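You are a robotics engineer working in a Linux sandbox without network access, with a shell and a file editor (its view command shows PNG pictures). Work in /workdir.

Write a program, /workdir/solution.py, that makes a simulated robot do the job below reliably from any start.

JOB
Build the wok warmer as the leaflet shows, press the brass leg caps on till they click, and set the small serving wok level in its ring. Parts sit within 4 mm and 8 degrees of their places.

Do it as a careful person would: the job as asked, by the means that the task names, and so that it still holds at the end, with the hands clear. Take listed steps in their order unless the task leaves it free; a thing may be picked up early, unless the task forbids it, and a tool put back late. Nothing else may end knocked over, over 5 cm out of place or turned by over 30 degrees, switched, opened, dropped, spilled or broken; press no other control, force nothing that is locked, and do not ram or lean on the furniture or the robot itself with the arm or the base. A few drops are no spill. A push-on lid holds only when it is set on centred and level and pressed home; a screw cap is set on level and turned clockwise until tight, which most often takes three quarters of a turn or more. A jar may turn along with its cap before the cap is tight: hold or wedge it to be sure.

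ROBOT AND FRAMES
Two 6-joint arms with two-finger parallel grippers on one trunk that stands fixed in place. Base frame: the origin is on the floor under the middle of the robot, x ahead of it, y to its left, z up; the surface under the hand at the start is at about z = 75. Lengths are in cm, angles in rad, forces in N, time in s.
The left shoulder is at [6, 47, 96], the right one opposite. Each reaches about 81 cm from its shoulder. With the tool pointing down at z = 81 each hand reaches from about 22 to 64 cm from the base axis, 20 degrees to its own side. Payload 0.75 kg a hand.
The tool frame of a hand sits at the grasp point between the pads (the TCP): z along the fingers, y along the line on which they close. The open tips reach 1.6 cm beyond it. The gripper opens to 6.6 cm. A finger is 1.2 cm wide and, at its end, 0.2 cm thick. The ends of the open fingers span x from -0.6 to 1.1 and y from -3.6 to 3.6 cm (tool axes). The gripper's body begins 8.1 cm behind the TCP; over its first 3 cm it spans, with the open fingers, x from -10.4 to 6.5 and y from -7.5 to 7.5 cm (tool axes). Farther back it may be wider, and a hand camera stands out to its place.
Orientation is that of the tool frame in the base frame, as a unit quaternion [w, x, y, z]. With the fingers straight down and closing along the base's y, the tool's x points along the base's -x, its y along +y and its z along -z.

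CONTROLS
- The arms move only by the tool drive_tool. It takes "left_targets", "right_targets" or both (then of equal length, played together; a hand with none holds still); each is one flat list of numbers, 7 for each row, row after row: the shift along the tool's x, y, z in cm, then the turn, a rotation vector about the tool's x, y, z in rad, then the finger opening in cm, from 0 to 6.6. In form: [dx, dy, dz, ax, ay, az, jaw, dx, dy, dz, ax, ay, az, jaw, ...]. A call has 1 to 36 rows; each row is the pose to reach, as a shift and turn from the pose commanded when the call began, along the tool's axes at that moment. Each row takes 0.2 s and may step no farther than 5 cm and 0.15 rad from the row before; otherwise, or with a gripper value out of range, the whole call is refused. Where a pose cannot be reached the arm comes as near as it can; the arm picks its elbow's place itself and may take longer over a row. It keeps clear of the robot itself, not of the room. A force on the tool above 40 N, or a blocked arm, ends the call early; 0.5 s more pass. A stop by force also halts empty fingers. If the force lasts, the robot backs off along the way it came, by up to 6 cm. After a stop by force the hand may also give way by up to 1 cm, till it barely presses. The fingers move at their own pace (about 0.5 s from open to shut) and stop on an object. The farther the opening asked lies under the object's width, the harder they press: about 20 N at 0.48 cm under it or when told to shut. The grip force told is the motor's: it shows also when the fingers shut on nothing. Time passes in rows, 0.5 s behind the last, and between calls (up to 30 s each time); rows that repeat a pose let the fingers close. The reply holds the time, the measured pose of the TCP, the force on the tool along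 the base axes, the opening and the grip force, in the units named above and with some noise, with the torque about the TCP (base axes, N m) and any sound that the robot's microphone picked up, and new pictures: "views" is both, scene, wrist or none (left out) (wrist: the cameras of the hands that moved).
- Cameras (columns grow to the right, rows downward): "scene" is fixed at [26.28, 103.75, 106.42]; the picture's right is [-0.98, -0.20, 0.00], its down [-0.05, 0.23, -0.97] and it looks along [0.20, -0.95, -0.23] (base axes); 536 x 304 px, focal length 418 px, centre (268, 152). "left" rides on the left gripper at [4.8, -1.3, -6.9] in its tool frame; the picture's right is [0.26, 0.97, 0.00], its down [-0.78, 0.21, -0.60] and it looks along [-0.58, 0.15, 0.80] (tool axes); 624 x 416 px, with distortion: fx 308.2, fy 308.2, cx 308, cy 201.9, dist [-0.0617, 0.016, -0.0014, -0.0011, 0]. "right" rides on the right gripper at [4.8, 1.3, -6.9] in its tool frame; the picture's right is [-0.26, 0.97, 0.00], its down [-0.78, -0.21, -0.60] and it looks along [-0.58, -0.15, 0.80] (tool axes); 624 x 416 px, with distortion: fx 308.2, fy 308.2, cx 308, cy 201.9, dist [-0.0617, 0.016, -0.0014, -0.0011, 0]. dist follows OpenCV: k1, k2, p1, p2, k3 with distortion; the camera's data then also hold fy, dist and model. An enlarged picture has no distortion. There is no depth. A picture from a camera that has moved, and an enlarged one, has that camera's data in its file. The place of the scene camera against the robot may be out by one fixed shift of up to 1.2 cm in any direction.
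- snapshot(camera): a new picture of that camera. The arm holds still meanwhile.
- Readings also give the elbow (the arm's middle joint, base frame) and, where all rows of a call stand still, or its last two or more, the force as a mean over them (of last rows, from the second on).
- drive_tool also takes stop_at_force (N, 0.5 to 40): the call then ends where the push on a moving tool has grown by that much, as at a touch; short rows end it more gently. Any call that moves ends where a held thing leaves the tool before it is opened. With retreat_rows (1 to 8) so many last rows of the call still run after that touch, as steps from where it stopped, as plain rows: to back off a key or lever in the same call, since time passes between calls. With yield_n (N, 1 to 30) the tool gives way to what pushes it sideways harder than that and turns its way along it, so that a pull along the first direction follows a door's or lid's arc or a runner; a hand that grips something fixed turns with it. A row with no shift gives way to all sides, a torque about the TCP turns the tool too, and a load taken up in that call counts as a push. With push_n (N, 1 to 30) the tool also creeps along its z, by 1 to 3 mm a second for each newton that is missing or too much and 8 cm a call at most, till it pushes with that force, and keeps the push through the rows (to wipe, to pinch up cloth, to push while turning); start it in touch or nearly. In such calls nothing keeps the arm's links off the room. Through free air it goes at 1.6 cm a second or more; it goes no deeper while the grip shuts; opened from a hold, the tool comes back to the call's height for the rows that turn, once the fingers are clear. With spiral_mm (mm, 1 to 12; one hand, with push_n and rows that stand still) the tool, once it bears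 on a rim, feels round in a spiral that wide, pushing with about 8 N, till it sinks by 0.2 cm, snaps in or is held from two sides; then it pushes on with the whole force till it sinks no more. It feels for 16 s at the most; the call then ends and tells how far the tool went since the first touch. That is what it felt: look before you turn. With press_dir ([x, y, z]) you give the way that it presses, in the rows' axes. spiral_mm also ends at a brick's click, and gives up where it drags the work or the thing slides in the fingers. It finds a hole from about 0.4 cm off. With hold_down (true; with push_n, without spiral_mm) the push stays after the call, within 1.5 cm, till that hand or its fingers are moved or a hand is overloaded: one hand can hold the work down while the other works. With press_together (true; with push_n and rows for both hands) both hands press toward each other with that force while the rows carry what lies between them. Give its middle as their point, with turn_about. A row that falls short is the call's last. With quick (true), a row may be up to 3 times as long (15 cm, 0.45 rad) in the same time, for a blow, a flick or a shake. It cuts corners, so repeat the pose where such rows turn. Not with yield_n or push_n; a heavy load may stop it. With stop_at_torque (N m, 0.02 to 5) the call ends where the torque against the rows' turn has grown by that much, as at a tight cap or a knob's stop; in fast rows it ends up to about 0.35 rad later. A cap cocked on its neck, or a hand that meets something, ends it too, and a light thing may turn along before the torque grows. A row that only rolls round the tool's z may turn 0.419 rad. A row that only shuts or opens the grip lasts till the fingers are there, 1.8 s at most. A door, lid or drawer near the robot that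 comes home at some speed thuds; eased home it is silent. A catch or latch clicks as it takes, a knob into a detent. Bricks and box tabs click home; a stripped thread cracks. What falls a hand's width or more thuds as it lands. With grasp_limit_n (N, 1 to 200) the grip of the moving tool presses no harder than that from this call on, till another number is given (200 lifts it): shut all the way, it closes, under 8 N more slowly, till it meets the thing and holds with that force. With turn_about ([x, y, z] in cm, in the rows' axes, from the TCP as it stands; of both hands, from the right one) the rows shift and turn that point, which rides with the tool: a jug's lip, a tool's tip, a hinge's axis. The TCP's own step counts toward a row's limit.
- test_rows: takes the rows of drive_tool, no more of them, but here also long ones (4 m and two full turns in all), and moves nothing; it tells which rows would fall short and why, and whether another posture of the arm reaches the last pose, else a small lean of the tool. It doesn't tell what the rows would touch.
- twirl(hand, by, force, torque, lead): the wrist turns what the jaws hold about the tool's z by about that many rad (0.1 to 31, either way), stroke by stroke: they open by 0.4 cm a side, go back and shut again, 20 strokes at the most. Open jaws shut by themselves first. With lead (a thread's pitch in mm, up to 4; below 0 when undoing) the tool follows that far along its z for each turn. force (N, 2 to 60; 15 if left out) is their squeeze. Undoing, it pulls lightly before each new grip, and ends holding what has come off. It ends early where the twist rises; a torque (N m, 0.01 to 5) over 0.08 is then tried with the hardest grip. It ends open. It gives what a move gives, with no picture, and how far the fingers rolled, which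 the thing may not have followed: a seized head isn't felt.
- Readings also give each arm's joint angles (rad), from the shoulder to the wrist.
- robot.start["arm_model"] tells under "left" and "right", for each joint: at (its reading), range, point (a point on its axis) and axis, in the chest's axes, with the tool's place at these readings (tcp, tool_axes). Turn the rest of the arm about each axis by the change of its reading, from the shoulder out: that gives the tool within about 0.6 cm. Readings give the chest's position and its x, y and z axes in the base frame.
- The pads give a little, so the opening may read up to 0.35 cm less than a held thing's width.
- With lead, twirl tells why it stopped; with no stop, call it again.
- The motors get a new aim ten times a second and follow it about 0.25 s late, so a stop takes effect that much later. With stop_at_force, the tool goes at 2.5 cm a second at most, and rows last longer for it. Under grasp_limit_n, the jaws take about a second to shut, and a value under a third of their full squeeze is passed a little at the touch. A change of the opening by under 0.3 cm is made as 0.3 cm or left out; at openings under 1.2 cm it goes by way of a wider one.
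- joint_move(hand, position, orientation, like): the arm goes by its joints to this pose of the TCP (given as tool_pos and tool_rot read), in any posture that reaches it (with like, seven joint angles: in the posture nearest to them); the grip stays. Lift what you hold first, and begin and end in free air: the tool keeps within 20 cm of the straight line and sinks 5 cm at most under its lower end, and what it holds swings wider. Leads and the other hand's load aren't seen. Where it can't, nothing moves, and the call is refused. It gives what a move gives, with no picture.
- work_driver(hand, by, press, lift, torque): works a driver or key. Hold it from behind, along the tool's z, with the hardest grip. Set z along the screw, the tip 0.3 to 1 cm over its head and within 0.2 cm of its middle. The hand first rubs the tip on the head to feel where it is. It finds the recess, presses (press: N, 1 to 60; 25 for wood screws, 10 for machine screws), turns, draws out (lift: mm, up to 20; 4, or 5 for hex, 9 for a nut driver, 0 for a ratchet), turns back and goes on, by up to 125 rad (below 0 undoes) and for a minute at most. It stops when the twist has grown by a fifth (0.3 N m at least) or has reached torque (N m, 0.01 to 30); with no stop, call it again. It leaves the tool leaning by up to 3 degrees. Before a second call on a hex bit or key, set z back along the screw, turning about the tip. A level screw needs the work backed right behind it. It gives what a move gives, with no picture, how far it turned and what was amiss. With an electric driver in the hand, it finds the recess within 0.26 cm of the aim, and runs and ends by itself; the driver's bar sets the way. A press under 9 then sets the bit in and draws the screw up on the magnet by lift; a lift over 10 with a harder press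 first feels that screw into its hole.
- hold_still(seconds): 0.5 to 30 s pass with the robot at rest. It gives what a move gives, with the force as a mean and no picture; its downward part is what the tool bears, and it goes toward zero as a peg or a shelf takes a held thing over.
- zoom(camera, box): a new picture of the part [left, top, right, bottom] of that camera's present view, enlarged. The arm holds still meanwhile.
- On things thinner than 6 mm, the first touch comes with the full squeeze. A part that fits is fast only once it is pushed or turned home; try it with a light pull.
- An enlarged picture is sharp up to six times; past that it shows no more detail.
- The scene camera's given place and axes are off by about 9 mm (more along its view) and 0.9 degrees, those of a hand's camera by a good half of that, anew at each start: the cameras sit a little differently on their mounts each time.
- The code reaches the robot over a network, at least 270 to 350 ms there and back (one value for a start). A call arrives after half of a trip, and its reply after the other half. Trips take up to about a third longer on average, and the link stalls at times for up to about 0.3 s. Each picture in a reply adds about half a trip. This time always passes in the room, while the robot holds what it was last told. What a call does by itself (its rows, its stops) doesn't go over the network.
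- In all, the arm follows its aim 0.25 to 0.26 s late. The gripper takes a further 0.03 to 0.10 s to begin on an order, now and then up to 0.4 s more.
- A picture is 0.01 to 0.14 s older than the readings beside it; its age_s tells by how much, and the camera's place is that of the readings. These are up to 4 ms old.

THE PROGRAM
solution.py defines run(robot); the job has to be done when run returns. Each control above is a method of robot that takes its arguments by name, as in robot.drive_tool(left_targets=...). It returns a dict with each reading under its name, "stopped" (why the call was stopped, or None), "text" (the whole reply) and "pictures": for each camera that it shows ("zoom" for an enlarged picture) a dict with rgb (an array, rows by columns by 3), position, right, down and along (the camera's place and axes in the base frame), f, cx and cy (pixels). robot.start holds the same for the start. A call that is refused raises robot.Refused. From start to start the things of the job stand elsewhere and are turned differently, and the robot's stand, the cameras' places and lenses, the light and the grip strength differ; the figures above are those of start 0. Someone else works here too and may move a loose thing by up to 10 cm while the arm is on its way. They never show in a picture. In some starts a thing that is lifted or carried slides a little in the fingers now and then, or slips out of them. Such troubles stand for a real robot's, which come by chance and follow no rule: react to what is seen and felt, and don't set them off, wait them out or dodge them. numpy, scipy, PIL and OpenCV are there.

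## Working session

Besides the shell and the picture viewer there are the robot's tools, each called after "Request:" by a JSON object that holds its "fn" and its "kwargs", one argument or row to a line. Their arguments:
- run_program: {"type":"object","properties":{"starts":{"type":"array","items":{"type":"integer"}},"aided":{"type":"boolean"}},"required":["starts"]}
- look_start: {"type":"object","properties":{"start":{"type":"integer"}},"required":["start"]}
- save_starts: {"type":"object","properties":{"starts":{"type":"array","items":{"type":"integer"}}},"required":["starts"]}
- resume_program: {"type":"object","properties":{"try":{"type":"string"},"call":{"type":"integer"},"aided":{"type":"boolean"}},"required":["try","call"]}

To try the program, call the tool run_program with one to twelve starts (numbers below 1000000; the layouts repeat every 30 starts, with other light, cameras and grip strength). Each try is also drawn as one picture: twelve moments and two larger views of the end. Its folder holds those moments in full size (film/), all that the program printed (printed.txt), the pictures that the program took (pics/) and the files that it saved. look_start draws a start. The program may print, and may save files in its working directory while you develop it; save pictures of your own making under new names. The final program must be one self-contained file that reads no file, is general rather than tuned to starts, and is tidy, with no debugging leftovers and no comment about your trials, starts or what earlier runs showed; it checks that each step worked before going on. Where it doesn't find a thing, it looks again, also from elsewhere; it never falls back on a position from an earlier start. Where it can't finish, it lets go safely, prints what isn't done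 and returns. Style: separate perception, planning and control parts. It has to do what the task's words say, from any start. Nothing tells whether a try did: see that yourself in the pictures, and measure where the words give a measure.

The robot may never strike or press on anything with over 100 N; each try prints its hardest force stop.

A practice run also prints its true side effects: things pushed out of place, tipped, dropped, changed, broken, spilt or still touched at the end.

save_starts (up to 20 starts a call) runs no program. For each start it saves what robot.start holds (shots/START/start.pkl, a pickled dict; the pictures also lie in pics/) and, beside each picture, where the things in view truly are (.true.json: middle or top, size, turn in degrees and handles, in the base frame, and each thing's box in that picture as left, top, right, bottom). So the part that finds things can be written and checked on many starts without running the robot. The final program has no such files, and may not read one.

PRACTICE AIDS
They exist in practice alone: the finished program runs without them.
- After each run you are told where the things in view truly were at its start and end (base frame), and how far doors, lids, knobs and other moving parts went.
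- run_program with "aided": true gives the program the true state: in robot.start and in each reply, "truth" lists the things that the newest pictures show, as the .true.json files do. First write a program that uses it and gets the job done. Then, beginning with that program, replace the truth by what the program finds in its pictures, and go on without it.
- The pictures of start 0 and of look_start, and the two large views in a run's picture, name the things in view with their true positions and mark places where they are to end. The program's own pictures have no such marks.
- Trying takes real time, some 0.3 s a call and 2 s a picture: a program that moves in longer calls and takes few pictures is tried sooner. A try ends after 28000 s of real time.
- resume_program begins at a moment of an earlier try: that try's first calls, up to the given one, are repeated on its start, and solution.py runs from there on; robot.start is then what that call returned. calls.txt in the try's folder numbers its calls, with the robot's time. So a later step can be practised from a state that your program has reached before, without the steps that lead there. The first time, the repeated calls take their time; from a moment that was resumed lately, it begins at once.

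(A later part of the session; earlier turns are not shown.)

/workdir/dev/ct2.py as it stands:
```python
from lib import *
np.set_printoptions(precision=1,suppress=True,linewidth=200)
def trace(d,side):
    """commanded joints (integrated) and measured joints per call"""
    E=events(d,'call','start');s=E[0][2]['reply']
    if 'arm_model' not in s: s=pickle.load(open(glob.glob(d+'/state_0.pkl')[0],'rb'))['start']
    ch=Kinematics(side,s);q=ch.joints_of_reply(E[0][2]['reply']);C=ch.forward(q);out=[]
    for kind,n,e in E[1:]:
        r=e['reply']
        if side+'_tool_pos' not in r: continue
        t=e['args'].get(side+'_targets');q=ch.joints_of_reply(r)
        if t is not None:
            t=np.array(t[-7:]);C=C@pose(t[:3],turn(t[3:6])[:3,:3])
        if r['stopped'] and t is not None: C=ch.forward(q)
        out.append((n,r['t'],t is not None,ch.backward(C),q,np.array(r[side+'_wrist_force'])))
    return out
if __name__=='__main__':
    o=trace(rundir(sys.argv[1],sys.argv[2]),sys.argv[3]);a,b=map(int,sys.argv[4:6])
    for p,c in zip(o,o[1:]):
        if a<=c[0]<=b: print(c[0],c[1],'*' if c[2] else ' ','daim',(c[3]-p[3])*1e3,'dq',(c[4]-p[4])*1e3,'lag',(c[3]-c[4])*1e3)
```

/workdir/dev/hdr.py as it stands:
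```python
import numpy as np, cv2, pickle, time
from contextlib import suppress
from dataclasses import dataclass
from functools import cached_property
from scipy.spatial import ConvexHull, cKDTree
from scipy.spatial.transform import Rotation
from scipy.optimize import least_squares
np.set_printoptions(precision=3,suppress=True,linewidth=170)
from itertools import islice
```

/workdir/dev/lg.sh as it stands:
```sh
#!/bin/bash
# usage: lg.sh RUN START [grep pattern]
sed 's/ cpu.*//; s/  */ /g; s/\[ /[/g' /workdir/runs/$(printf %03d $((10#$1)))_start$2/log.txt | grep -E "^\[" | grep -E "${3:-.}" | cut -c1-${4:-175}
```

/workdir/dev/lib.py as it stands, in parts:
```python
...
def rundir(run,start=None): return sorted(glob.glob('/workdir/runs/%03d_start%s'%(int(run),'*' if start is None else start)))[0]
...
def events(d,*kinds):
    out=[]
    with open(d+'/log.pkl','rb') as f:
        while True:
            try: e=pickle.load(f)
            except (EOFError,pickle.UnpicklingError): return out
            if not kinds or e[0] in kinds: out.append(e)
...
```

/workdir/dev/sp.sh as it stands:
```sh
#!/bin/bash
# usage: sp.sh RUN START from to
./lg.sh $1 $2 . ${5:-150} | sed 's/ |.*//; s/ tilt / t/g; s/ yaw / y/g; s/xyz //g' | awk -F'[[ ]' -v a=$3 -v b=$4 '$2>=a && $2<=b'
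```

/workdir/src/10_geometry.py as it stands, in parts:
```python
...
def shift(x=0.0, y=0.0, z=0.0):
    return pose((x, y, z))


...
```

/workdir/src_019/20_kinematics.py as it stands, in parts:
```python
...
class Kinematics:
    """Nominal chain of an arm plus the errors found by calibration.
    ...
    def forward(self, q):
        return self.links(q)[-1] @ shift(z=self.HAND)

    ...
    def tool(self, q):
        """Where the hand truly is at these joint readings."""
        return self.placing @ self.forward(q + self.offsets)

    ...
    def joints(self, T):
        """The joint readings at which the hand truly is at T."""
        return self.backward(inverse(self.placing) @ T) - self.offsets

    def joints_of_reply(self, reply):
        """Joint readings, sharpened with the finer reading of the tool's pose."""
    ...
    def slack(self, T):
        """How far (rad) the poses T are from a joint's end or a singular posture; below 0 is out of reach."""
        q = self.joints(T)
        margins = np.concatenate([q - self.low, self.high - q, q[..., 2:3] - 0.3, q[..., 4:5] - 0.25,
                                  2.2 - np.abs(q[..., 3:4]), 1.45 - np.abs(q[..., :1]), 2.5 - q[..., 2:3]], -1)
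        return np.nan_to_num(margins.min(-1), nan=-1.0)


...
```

View /workdir/m.png

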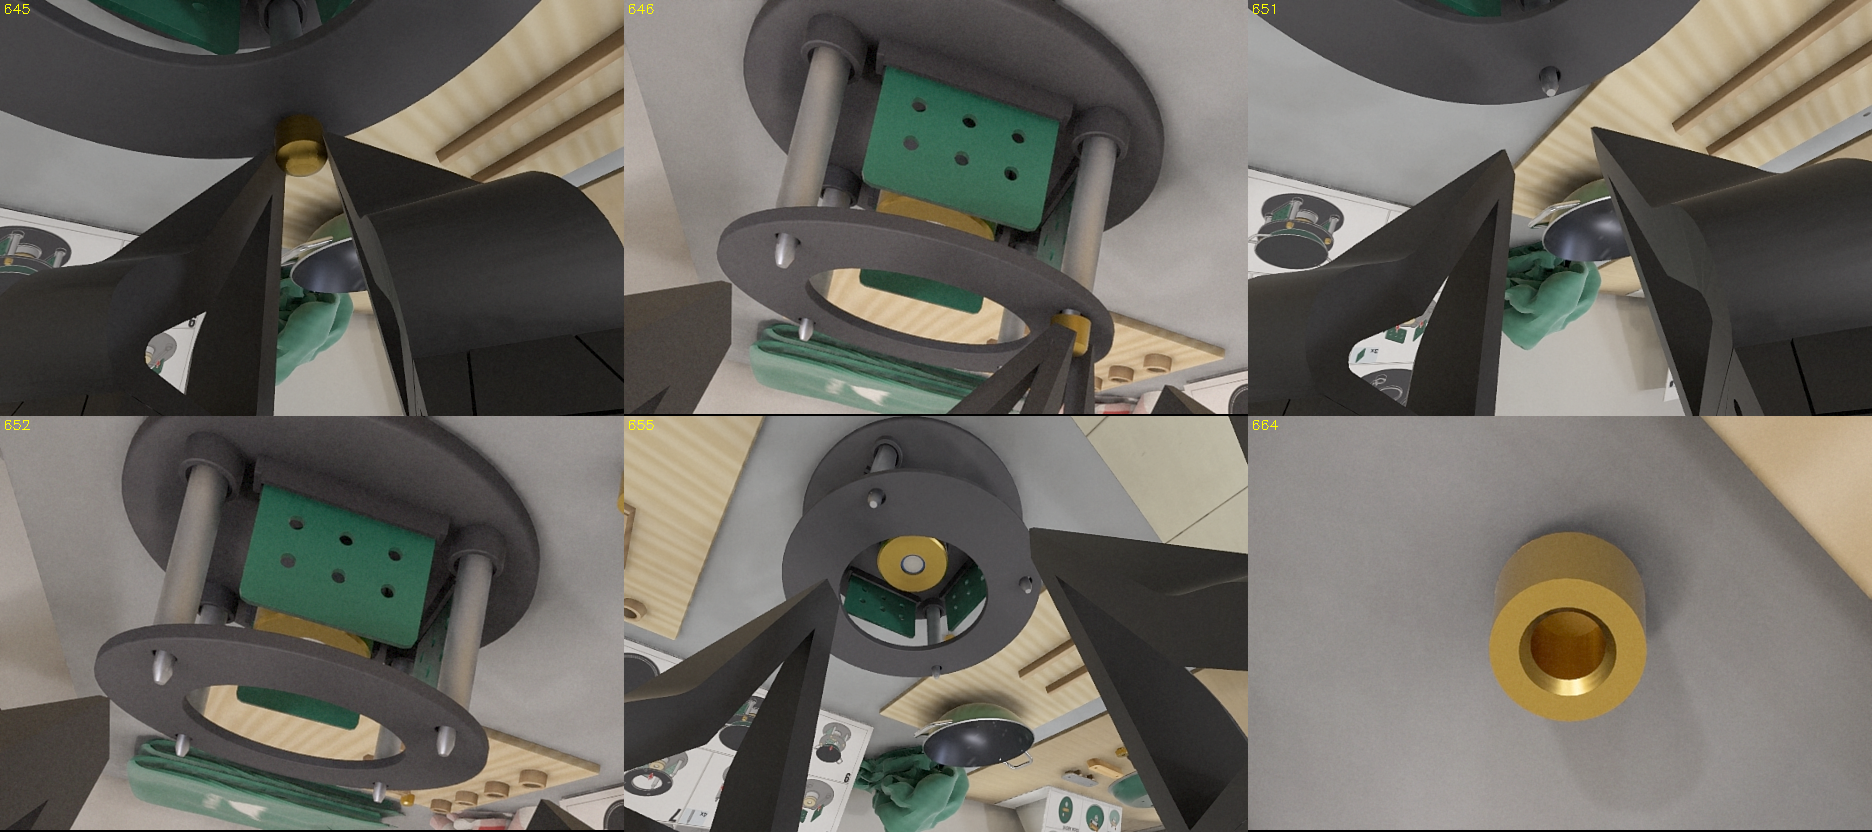

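View /workdir/m2.png

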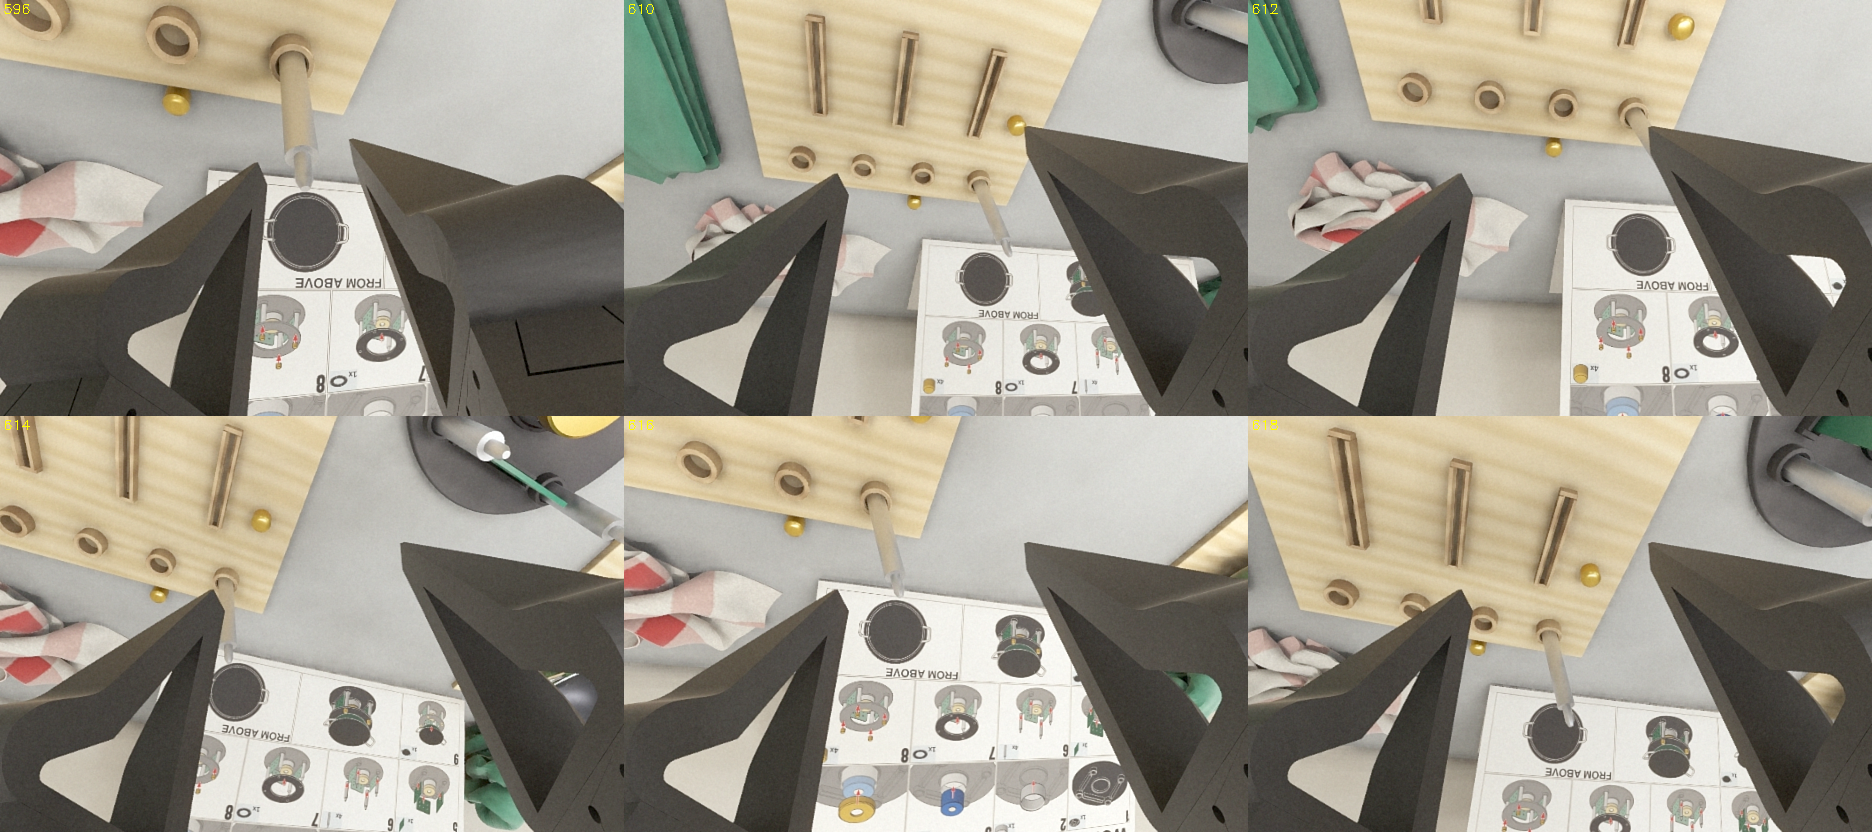

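```bash
cd /workdir/dev; python ct2.py 24 35 right 640 650 | cut -c1-175; cat > rx.py <<'E'
from ct2 import *
R=[]
for s in range(30,42):
    d=rundir(sys.argv[1],s);C=[e for e in events(d,'call')]
    for side in('left','right'):
        o={x[0]:x for x in trace(d,side)};ch=Kinematics(side,events(d,'start')[0][2]['reply'])
        for k,e in enumerate(C):
            t=e[2]['args'].get(side+'_targets');p=C[k-1][2]['args'].get(side+'_targets')
            if t and p and len(t)==14 and t[6]>0.5 and p[6]==0 and len(p)==21 and not np.any(np.abs(t[:6])>1e-6):
                n=e[1];a,b,c=o[max(m for m in o if m<n-1)],o[n-1],o[n]
                X=[ch.forward(x[4])[:3,3] for x in(a,b,c)]
                R.append(np.r_[s,n,(b[3]-a[3])*1e3,(b[4]-a[4])*1e3,(c[4]-b[4])*1e3,X[1]-X[0],X[2]-X[1],a[5],b[5]])
R=np.array(R);np.set_printoptions(precision=2)
print(len(R));pc=lambda A:np.percentile(A,[2,10,50,90,98],axis=0).T
print('daim',pc(R[:,2:8]),'dq relax',pc(R[:,8:14]),'dq open',pc(R[:,14:20]),'dx relax',pc(R[:,20:23]),'dx open',pc(R[:,23:26]),sep='\n')
for r in R[np.argsort(-np.linalg.norm(R[:,20:23],axis=1))[:10]]: print(r[:2].astype(int),r[2:8].round(),r[8:14].round(),r[20:23],r[23:26],r[26:29])
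E
python rx.py 24
```

```text
640 1333.2 * daim [-1.9  0.   0.   7.4 10.1 -2.1] dq [-5.1  1.1  1.5 11.1  4.2 -7.7] lag [-1.8  0.5 -1.5 14.3  2.1  0.4]
641 1334.9 * daim [  0.    0.    0.   -7.8 -11.2  10.1] dq [-0.1  5.4 -6.9 -3.8 -0.2  5.3] lag [-1.8 -4.9  5.4 10.3 -8.9  5.2]
642 1336.8 * daim [ 9.2  0.1  3.3 -0.1  0.2  0. ] dq [ 7.4  0.5 11.2 -2.1 -8.5  7.6] lag [-0.  -5.3 -2.5 12.3 -0.2 -2.4]
643 1338.7 * daim [-10.2   8.   -0.1   6.4 -10.   -7.4] dq [ -7.2  10.2   1.3   8.1 -10.6  -7.3] lag [-3.1 -7.5 -3.8 10.6  0.4 -2.5]
644 1340.5 * daim [  0.    0.    0.    9.6 -10.   -7.3] dq [-1.9  0.  -1.3  8.2 -0.  -6.3] lag [-1.1 -7.5 -2.6 12.  -9.7 -3.5]
645 1341.8 * daim [0. 0. 0. 0. 0. 0.] dq [-0.   0.5 -0.6 -0.3 -0.7  1. ] lag [-1.1 -8.  -1.9 12.3 -9.  -4.5]
647 1344.6 * daim [  6.1   0.   -0.2 -16.5   0.1  15.6] dq [  2.3   0.6  -3.6 -12.4   1.1  12.6] lag [  2.6  -8.6   1.5   8.2 -10.   -1.4]
648 1346.1 * daim [ -5.7  -2.8 -11.3   5.2   6.3   2.1] dq [ -2.    0.5 -22.4  -0.8  12.6   1.3] lag [ -1.1 -11.8  12.6  14.1 -16.3  -0.6]
649 1347.6 * daim [0. 0. 0. 0. 0. 0.] dq [ -0.2  -0.6  11.4   3.5 -13.1   0.1] lag [ -0.9 -11.3   1.2  10.7  -3.2  -0.8]
650 1349.8 * daim [  -1.  -117.7   69.1    0.1   35.1   -0.5] dq [  -0.2 -100.7   72.2    1.3   26.6    0.1] lag [ -1.7 -28.2  -2.    9.5   5.2  -1.4]
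224
daim
[[-37.98 -24.12  -1.1    3.35   5.58]
 [-28.54 -21.34 -14.67   6.85  15.96]
 [-25.69 -19.4   -8.14   4.72  12.97]
 [-23.09 -10.59  -1.5    6.24  11.48]
 [-21.65 -13.21   1.74  10.72  15.68]
 [-14.8   -7.88  -0.95   6.07  11.23]]
dq relax
[[-1.13 -0.55  0.08  0.78  1.95]
 [-3.61 -1.26  0.02  1.01  2.63]
 [-9.85 -5.52 -0.42  2.57  7.14]
 [-8.46 -3.71 -0.05  2.39  3.99]
 [-8.47 -3.9   0.81  5.77  9.75]
 [-7.84 -3.64  0.16  4.17  9.93]]
dq open
[[ -1.13  -0.41  -0.     0.43   1.24]
 [ -1.18  -0.65  -0.11   0.36   0.69]
 [ -5.99  -2.78  -0.1    2.06   9.9 ]
 [ -6.21  -3.41  -0.01   4.03   7.95]
 [-11.1   -4.79  -0.03   2.49   6.64]
 [-10.39  -4.32  -0.07   2.06   6.24]]
dx relax
[[-0.07 -0.03 -0.    0.04  0.1 ]
 [-0.07 -0.04  0.    0.06  0.11]
 [-0.05 -0.01  0.01  0.12  0.33]]
dx open
[[-0.1  -0.05  0.01  0.06  0.11]
 [-0.11 -0.05  0.    0.08  0.11]
 [-0.19 -0.02  0.01  0.09  0.17]]
[ 34 509] [ -4. -27. -30.  -3.  11.  -4.] [ -1.   1. -39.   4.  39.  -6.] [0.03 0.11 1.11] [0.01 0.03 0.01] [-1.7 -5.6  5.3]
[ 35 649] [ -6.  -3. -11.   5.   6.   2.] [ -2.   1. -22.  -1.  13.   1.] [0.28 0.13 0.7 ] [-0.04  0.02 -0.29] [-6.3 -7.3 -1.1]
[ 40 703] [  3. -11.  -5.   3.  -9.  -1.] [-0.  0. -9. -0. -8. -1.] [0.19 0.29 0.32] [-0.01  0.   -0.01] [3.8 6.9 2.3]
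[ 34 270] [  2. -19.  -2.  -6.   5.   0.] [ -0.   5. -22.  -0.  16.  -2.] [0.09 0.1  0.35] [-0.03 -0.04  0.1 ] [-4.4 -5.9  3.9]
[ 39 925] [ -2. -15.   5.  -7.  -4.  -9.] [ -2.  -0. -13.   2.  11.  -4.] [ 0.03 -0.01  0.37] [-0.03 -0.07 -0.09] [  4.7 -15.3   3.7]
[ 31 772] [ -2.  18. -16.  -0.  12.   2.] [-0. -2. -8. -3.  7.  1.] [ 0.06 -0.    0.34] [0.05 0.12 0.67] [ 9.9 14.5 -1.5]
[ 37 770] [  0. -13. -18.   3.  13.  -2.] [  0.   1. -10.  -4.   4.   2.] [0.1  0.08 0.31] [-0.03  0.1   0.21] [ 0.1 -0.5  2.2]
[ 32 262] [ -0. -13.  -8.  -3.  -2.  -1.] [ 0. -1. -8. -1.  7. -1.] [0.07 0.09 0.31] [0.06 0.   0.03] [2.1 5.5 3.5]
[ 32 304] [  5. -25.  -5.  15. -10.  -2.] [ 2. -4. -3. -4.  5.  3.] [-0.09  0.07  0.29] [0.01 0.07 0.07] [ 3.3  4.  10.5]
[  37 1039] [  2. -14.  -6.  -3.  -0.   3.] [-0.  0. -9. -1.  5.  5.] [ 0.1  -0.04  0.23] [ 0.01 -0.02  0.02] [-3.8  3.   2.6]
```

```bash
cd /workdir/dev; ./sp.sh 24 34 138 215 130 | grep -v STATE; echo;  ./sp.sh 24 34 888 985 130| grep -v STATE; python - <<'E'
from lib import *
for e in events(rundir(24,34),'call'):
    if 156<=e[1]<=160 or 181<=e[1]<=184 or 900<=e[1]<=904:
        r=e[2]['reply'];s='left' if e[1]>800 else 'right';t=e[2]['args'].get(s+'_targets')
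        if s+'_tool_pos' in r: print(e[1],r['t'],t and (len(t)//7,np.round(t[-7:],2)),r[s+'_tool_pos'],r[s+'_width'],r[s+'_wrist_force'],r.get('heard'))
E
```

```text
[138 355s] add right surprise 0.4 sup 0.73 seen 0.85 base [39.42 4.82 75. ] t0.0 y-85.8
[138 355s] TAKE burner holder right [43.22 -13.3 75.87] t1.0 y0.0 pitch 20/20 cost 2.1 to [39.42 4.82 76. ] t0.
[141 362s] inspect 0.73 moved [-0.06 0.05 0.12 0.32 0.66 0.03] [43.16 -13.26 75.99] t0.3 y0.0
[148 374s] TROUBLE a finger has met something
[148 374s] TAKE burner holder right [43.16 -13.26 75.99] t0.3 y0.0 pitch 20/20 cost 2.1 to [39.42 4.82 76. ] t0
[151 378s] inspect 0.71 moved [-0.03 -0.01 -0.02 0.03 0.23 0. ] [43.13 -13.26 75.97] t0.1 y0.0
[156 386s] clasp width 5.54 off [0.16 0.13 -0.16 -0.11 -0.08 0.12]
[159 390s] STOPPED stopped in row 1 (right hand): the held thing left the tool; the commanded pose is now the measured one t posit
[159 390s] TROUBLE the right arm did not arrive (stopped in row 1 (right hand): the held thing left the tool; the commanded pose i
[161 393s] FIND burner holder [43.47 -12.09 80.73] 1
[171 415s] study 0.69 moved [-0.03 -0.01 0.04 -0.08 0.4 0. ] [43.27 -13.34 75.92] t0.7 y0.0
[171 415s] TAKE burner holder right [43.27 -13.34 75.92] t0.7 y0.0 pitch 20/20 cost 2.3 to [39.42 4.82 76. ] t0
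[174 420s] inspect 0.74 moved [-0.02 0.02 0.06 0. 0.51 0.01] [43.25 -13.33 75.99] t0.2 y0.0
[180 430s] clasp width 5.51 off [0.03 0.09 0.12 0.31 -0.2 -0.03]
[183 435s] STOPPED stopped in row 6 (right hand): the held thing left the tool; the commanded pose is now the measured one t posit
[183 435s] TROUBLE the right arm did not arrive (stopped in row 6 (right hand): the held thing left the tool; the commanded pose i
[185 438s] FIND burner holder [39.19 4.8 80.59] 1
[197 468s] study 0.65 moved [0.04 0.01 -0.02 -0.04 -0.33 -0.07] [43.01 -4.47 75.98] t11.0 y-0.4
[197 468s] TAKE burner holder right [43.01 -4.47 75.98] t11.0 y-0.4 pitch 20/20 cost 2.2 to [39.42 4.82 76. ] t
[200 474s] inspect 0.72 moved [-0.04 0.01 0.04 0.14 0.34 0.02] [42.97 -4.46 76.01] t11.2 y-0.4
[205 482s] clasp width 5.54 off [0.17 0.22 -0. 0.47 -0.12 -0.23]
[211 494s] gauge 0.74 moved [-0.06 -0.07 -0. -0.07 -0.29 -0.01] off place [0.07 0.35 3.32 -0.02 -0.45 -0. ]

[891 1708s] study 0.82 moved [0.02 -0.01 -0.02 0.19 -0.38 0.08] [58.5 34.2 75.89] t0.5 y91.6
[891 1708s] TAKE wok left [58.5 34.2 75.89] t0.5 y91.6 pitch 27/26 cost 2.0 to [39.42 4.82 83.43] t0.0 y-85.
[894 1715s] inspect 0.74 moved [-0.04 0.01 0.03 -0.2 0.42 0.38] [58.46 34.2 75.92] t0.2 y92.0
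[900 1724s] clasp width 0.32 off [0.21 0.04 0.15 0.29 -0.45 -0.68]
[903 1729s] STOPPED stopped in row 4 (left hand): the held thing left the tool; the commanded pose is now the measured one st posi
[903 1729s] TROUBLE the left arm did not arrive (stopped in row 4 (left hand): the held thing left the tool; the commanded pose is
[905 1732s] FIND wok [57.02 23.72 85.94] 1
[915 1755s] study 0.83 moved [0.03 0.03 -0.01 0.2 -0.27 0.1 ] [56.36 30.38 75.88] t0.6 y108.2
[915 1755s] TAKE wok left [56.36 30.38 75.88] t0.6 y108.2 pitch 26/26 cost 1.8 to [39.42 4.82 83.43] t0.0 y-
[918 1760s] inspect 0.23 moved [0. 0. 0. 0. 0. 0.] [56.36 30.38 75.88] t0.6 y108.2
[918 1760s] TROUBLE the wok is not where it was
[918 1760s] FIND wok [56.34 30.36 78.58] 1
[928 1781s] study 0.83 moved [0.01 -0.01 -0.03 0.12 -0.38 -0.09] [51.72 34.78 75.87] t0.6 y109.1
[928 1781s] TAKE wok left [51.72 34.78 75.87] t0.6 y109.1 pitch 26/26 cost 1.6 to [39.42 4.82 83.43] t0.0 y-
[931 1787s] inspect 0.70 moved [-0.04 -0.05 0.07 -0.35 0.32 0.22] [51.68 34.73 75.94] t0.2 y109.3
[938 1798s] TROUBLE a finger has met something
[938 1798s] TAKE wok left [51.68 34.73 75.94] t0.2 y109.3 pitch 26/26 cost 2.1 to [39.42 4.82 83.43] t0.0 y-
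[941 1802s] inspect 0.71 moved [0.03 0.03 -0.01 0. 0.02 0.14] [51.71 34.76 75.94] t0.2 y109.4
[946 1810s] TROUBLE a finger has met something
[946 1810s] TAKE wok left [51.71 34.76 75.94] t0.2 y109.4 pitch 26/26 cost 1.7 to [39.42 4.82 83.43] t0.0 y-
[949 1814s] inspect 0.72 moved [-0.01 -0.01 -0.02 0.04 0.03 -0.07] [51.71 34.76 75.91] t0.2 y109.4
[954 1821s] clasp width 0.30 off [0.04 -0.19 0.03 -0.65 0.62 0.72]
[960 1836s] gauge 0.39 0.64 0.61 moved [0.03 0.3 -1.14 3.22 -5.07 -4.34] off place [0.4 0.43 2.06 4.54 -6.02 -3.77]
[970 1856s] gauge 0.66 moved [-0.06 0.25 -0.03 -0.02 0. -0.38] off place [0.08 0.29 1.59 -0.33 -0.17 -0.25]
[974 1864s] lower hand off [0.07 -0.1 0.62 -0.18 -0.64 -0.2 ]
[976 1865s] gauge 0.69 moved [0.02 0.06 0. -0.1 -0.2 -0.12] off place [0.09 -0.03 0.58 -0.26 -0.8 -0.26]
[976 1865s] thread True
[978 1870s] seat True hand off [0.2 0.11 -0.07 0.34 -0.58 0. ] force [-0.1 -1.3 4.3]
[983 1876s] gauge 0.72 moved [0.06 -0.05 0.17 0. -0.79 -0.01] off place [0.26 0.06 0.09 0.34 -1.37 -0.01]
156 386.1 (2, array([0., 0., 0., 0., 0., 0., 0.])) [43.24, -12.94, 78.86] 5.54 [-2.8, -1.5, 1.7] None
157 387.7 (4, array([-1.32, -0.16, -2.42,  0.01, -0.02, -0.01,  0.  ])) [43.28, -12.98, 80.04] 5.54 [-0.3, -0.1, -5.5] None
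158 389.0 (2, array([-0.5 ,  0.02, -1.42, -0.  ,  0.  , -0.  ,  0.  ])) [43.25, -13.02, 81.58] 5.64 [-0.2, 0.0, -3.9] None
159 390.5 (6, array([-11.96,  12.64,   5.38,   0.06,   0.03,   0.19,   0.  ])) [43.39, -11.92, 82.49] 0.0 [-0.3, 0.0, 0.4] None
160 391.9 (3, array([0., 0., 0., 0., 0., 0., 0.])) [43.39, -11.92, 82.49] 0.0 [1.3, 1.1, -0.3] None
181 431.1 (4, array([-1.33, -0.05, -2.7 ,  0.01, -0.02, -0.  ,  0.  ])) [43.21, -12.98, 80.35] 5.51 [2.1, 0.6, -5.9] None
182 432.4 (2, array([-0.52,  0.03, -1.41, -0.  ,  0.  , -0.  ,  0.  ])) [43.13, -13.06, 81.73] 5.51 [0.4, -0.4, -4.9] None
183 434.9 (6, array([-11.68,  12.69,   6.03,  -0.03,   0.04,  -0.07,   0.  ])) [39.05, 4.89, 82.15] 0.0 [-0.2, -1.4, 0.0] None
184 436.3 (3, array([0., 0., 0., 0., 0., 0., 0.])) [39.05, 4.89, 82.15] 0.0 [-1.0, -2.3, 0.9] None
900 1724.4 (2, array([0., 0., 0., 0., 0., 0., 0.])) [52.05, 29.84, 81.06] 0.32 [-3.9, 3.3, 2.1] None
901 1726.0 (4, array([-0.2 ,  1.6 , -2.54, -0.02, -0.02,  0.  ,  0.  ])) [51.68, 30.07, 82.22] 0.3 [0.4, -0.4, -7.8] None
902 1727.2 (2, array([ 0.07,  0.69, -1.34,  0.  ,  0.  , -0.  ,  0.  ])) [51.68, 30.16, 83.76] 0.3 [0.0, 0.2, -7.5] None
903 1729.4 (19, array([-14.5 , -24.99, -21.31,  -0.01,   0.02,  -0.05,   0.  ])) [50.4, 19.31, 88.08] 0.0 [0.1, -0.1, 0.3] None
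904 1730.8 (3, array([0., 0., 0., 0., 0., 0., 0.])) [50.4, 19.31, 88.08] 0.0 [0.7, -1.8, 0.1] None
```

```bash
cd /workdir/dev; python - <<'E'
from lib import *
d=rundir(24,39);s=events(d,'start')[0][2]['reply'];ch=Kinematics('left',s);print(ch.low,ch.high)
for e in events(d,'call'):
    if e[1] in(906,920,923,925,926):
        r=e[2]['reply'];q=ch.joints_of_reply(r);T=ch.tool(q);print(e[1],q,ch.slack(T),T[:3,3],T[:3,2])
        if e[1]==925:
            for k in range(6): print(k,ch.joints(T@shift(z=-k)),ch.slack(T@shift(z=-k)))
m=events(d,'take')[-5][2]['move']['fields'];print(ch.joints(m['end']),ch.joints(m['end']@shift(z=-4)),m['end'][:3,3],m['end'][:3,2])
E
cat pl1.py
```

```text
[-3.054 -1.815  0.035 -3.054 -1.833 -3.054] [3.054 1.222 3.107 3.054 2.199 3.054]
906 [ 1.266  0.938  0.665 -0.496  1.779  0.461] 0.18375187713097962 [30.777 -0.791 90.965] [ 0.374  0.363 -0.853]
920 [ 1.266  0.991  0.658 -0.489  1.756  0.494] 0.18438295189550247 [30.791 -1.026 88.102] [ 0.365  0.378 -0.851]
923 [ 1.269  0.992  0.674 -0.492  1.738  0.507] 0.18144379874020866 [30.742 -1.092 87.624] [ 0.371  0.376 -0.849]
925 [ 1.267  0.991  0.663 -0.488  1.745  0.503] 0.18257107968430053 [30.744 -1.168 87.904] [ 0.368  0.372 -0.852]
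0 [ 1.267  0.991  0.663 -0.488  1.745  0.503] 0.18257107968430053
1 [ 1.275  1.006  0.606 -0.49   1.786  0.49 ] 0.1746756774269087
2 [ 1.283  1.027  0.536 -0.494  1.832  0.473] 0.16684718031158008
3 [ 1.291  1.06   0.445 -0.501  1.888  0.451] 0.14457377608757987
4 [ 1.299  1.131  0.274 -0.517  1.979  0.406] -0.025712017906170892
5 [1.306   nan   nan   nan   nan   nan] -1.0
926 [ 1.268  0.991  0.665 -0.489  1.745  0.503] 0.1824840382931232 [30.75  -1.139 87.891] [ 0.368  0.373 -0.852]
[ 1.236  0.934  0.731 -0.415  1.677  0.441] [ 1.264  0.996  0.491 -0.424  1.851  0.393] [31.204 -1.113 88.354] [ 0.316  0.312 -0.896]
from sv import *
def loadworld(s):
    W=pickle.load(open('/workdir/dev/world_%d.pkl'%s,'rb'));st=pickle.load(open('/workdir/shots/%d/start.pkl'%s,'rb'));rig=FakeRig(st);w=World()
    w.place_base(W['things'][0][1]);G=globals()
    w.things+=[Thing(G[n] if isinstance(G.get(n),Shape) else None,T) for n,T in W['things'][1:]]
    w.boards=[Thing(b,T) for b,T in zip((PARTS_BOARD,WOK_BOARD),W['boards'])];w.clutter,w.front,w.back,w.unknown_top=W['clutter'],W['front'],W['back'],TABLE
    return rig,w
if __name__=='__main__':
  for s in map(int,sys.argv[1].split(',')):
    rig,w=loadworld(s);pl=Planner(rig,w);t0=time.time();print(s,P(w.base.pose),end=' ')
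    for n in range(4):
        d=pl.drag()
        if not d: break
        print('|',d.arm.side,d.way[:2].round(2),d.length.round(1),'pitch %.0f z %.2f'%(180-np.degrees(tilt_of(d.start)),d.start[2,3]),end=' ');w.place_base(pose(d.way*d.length)@w.base.pose)
    print('->',w.base.pose[:2,3].round(1),np.round([level_distance(w.base.centre,a.chain.shoulder) for a in rig.arms],1),'%.1fs'%(time.time()-t0))
```

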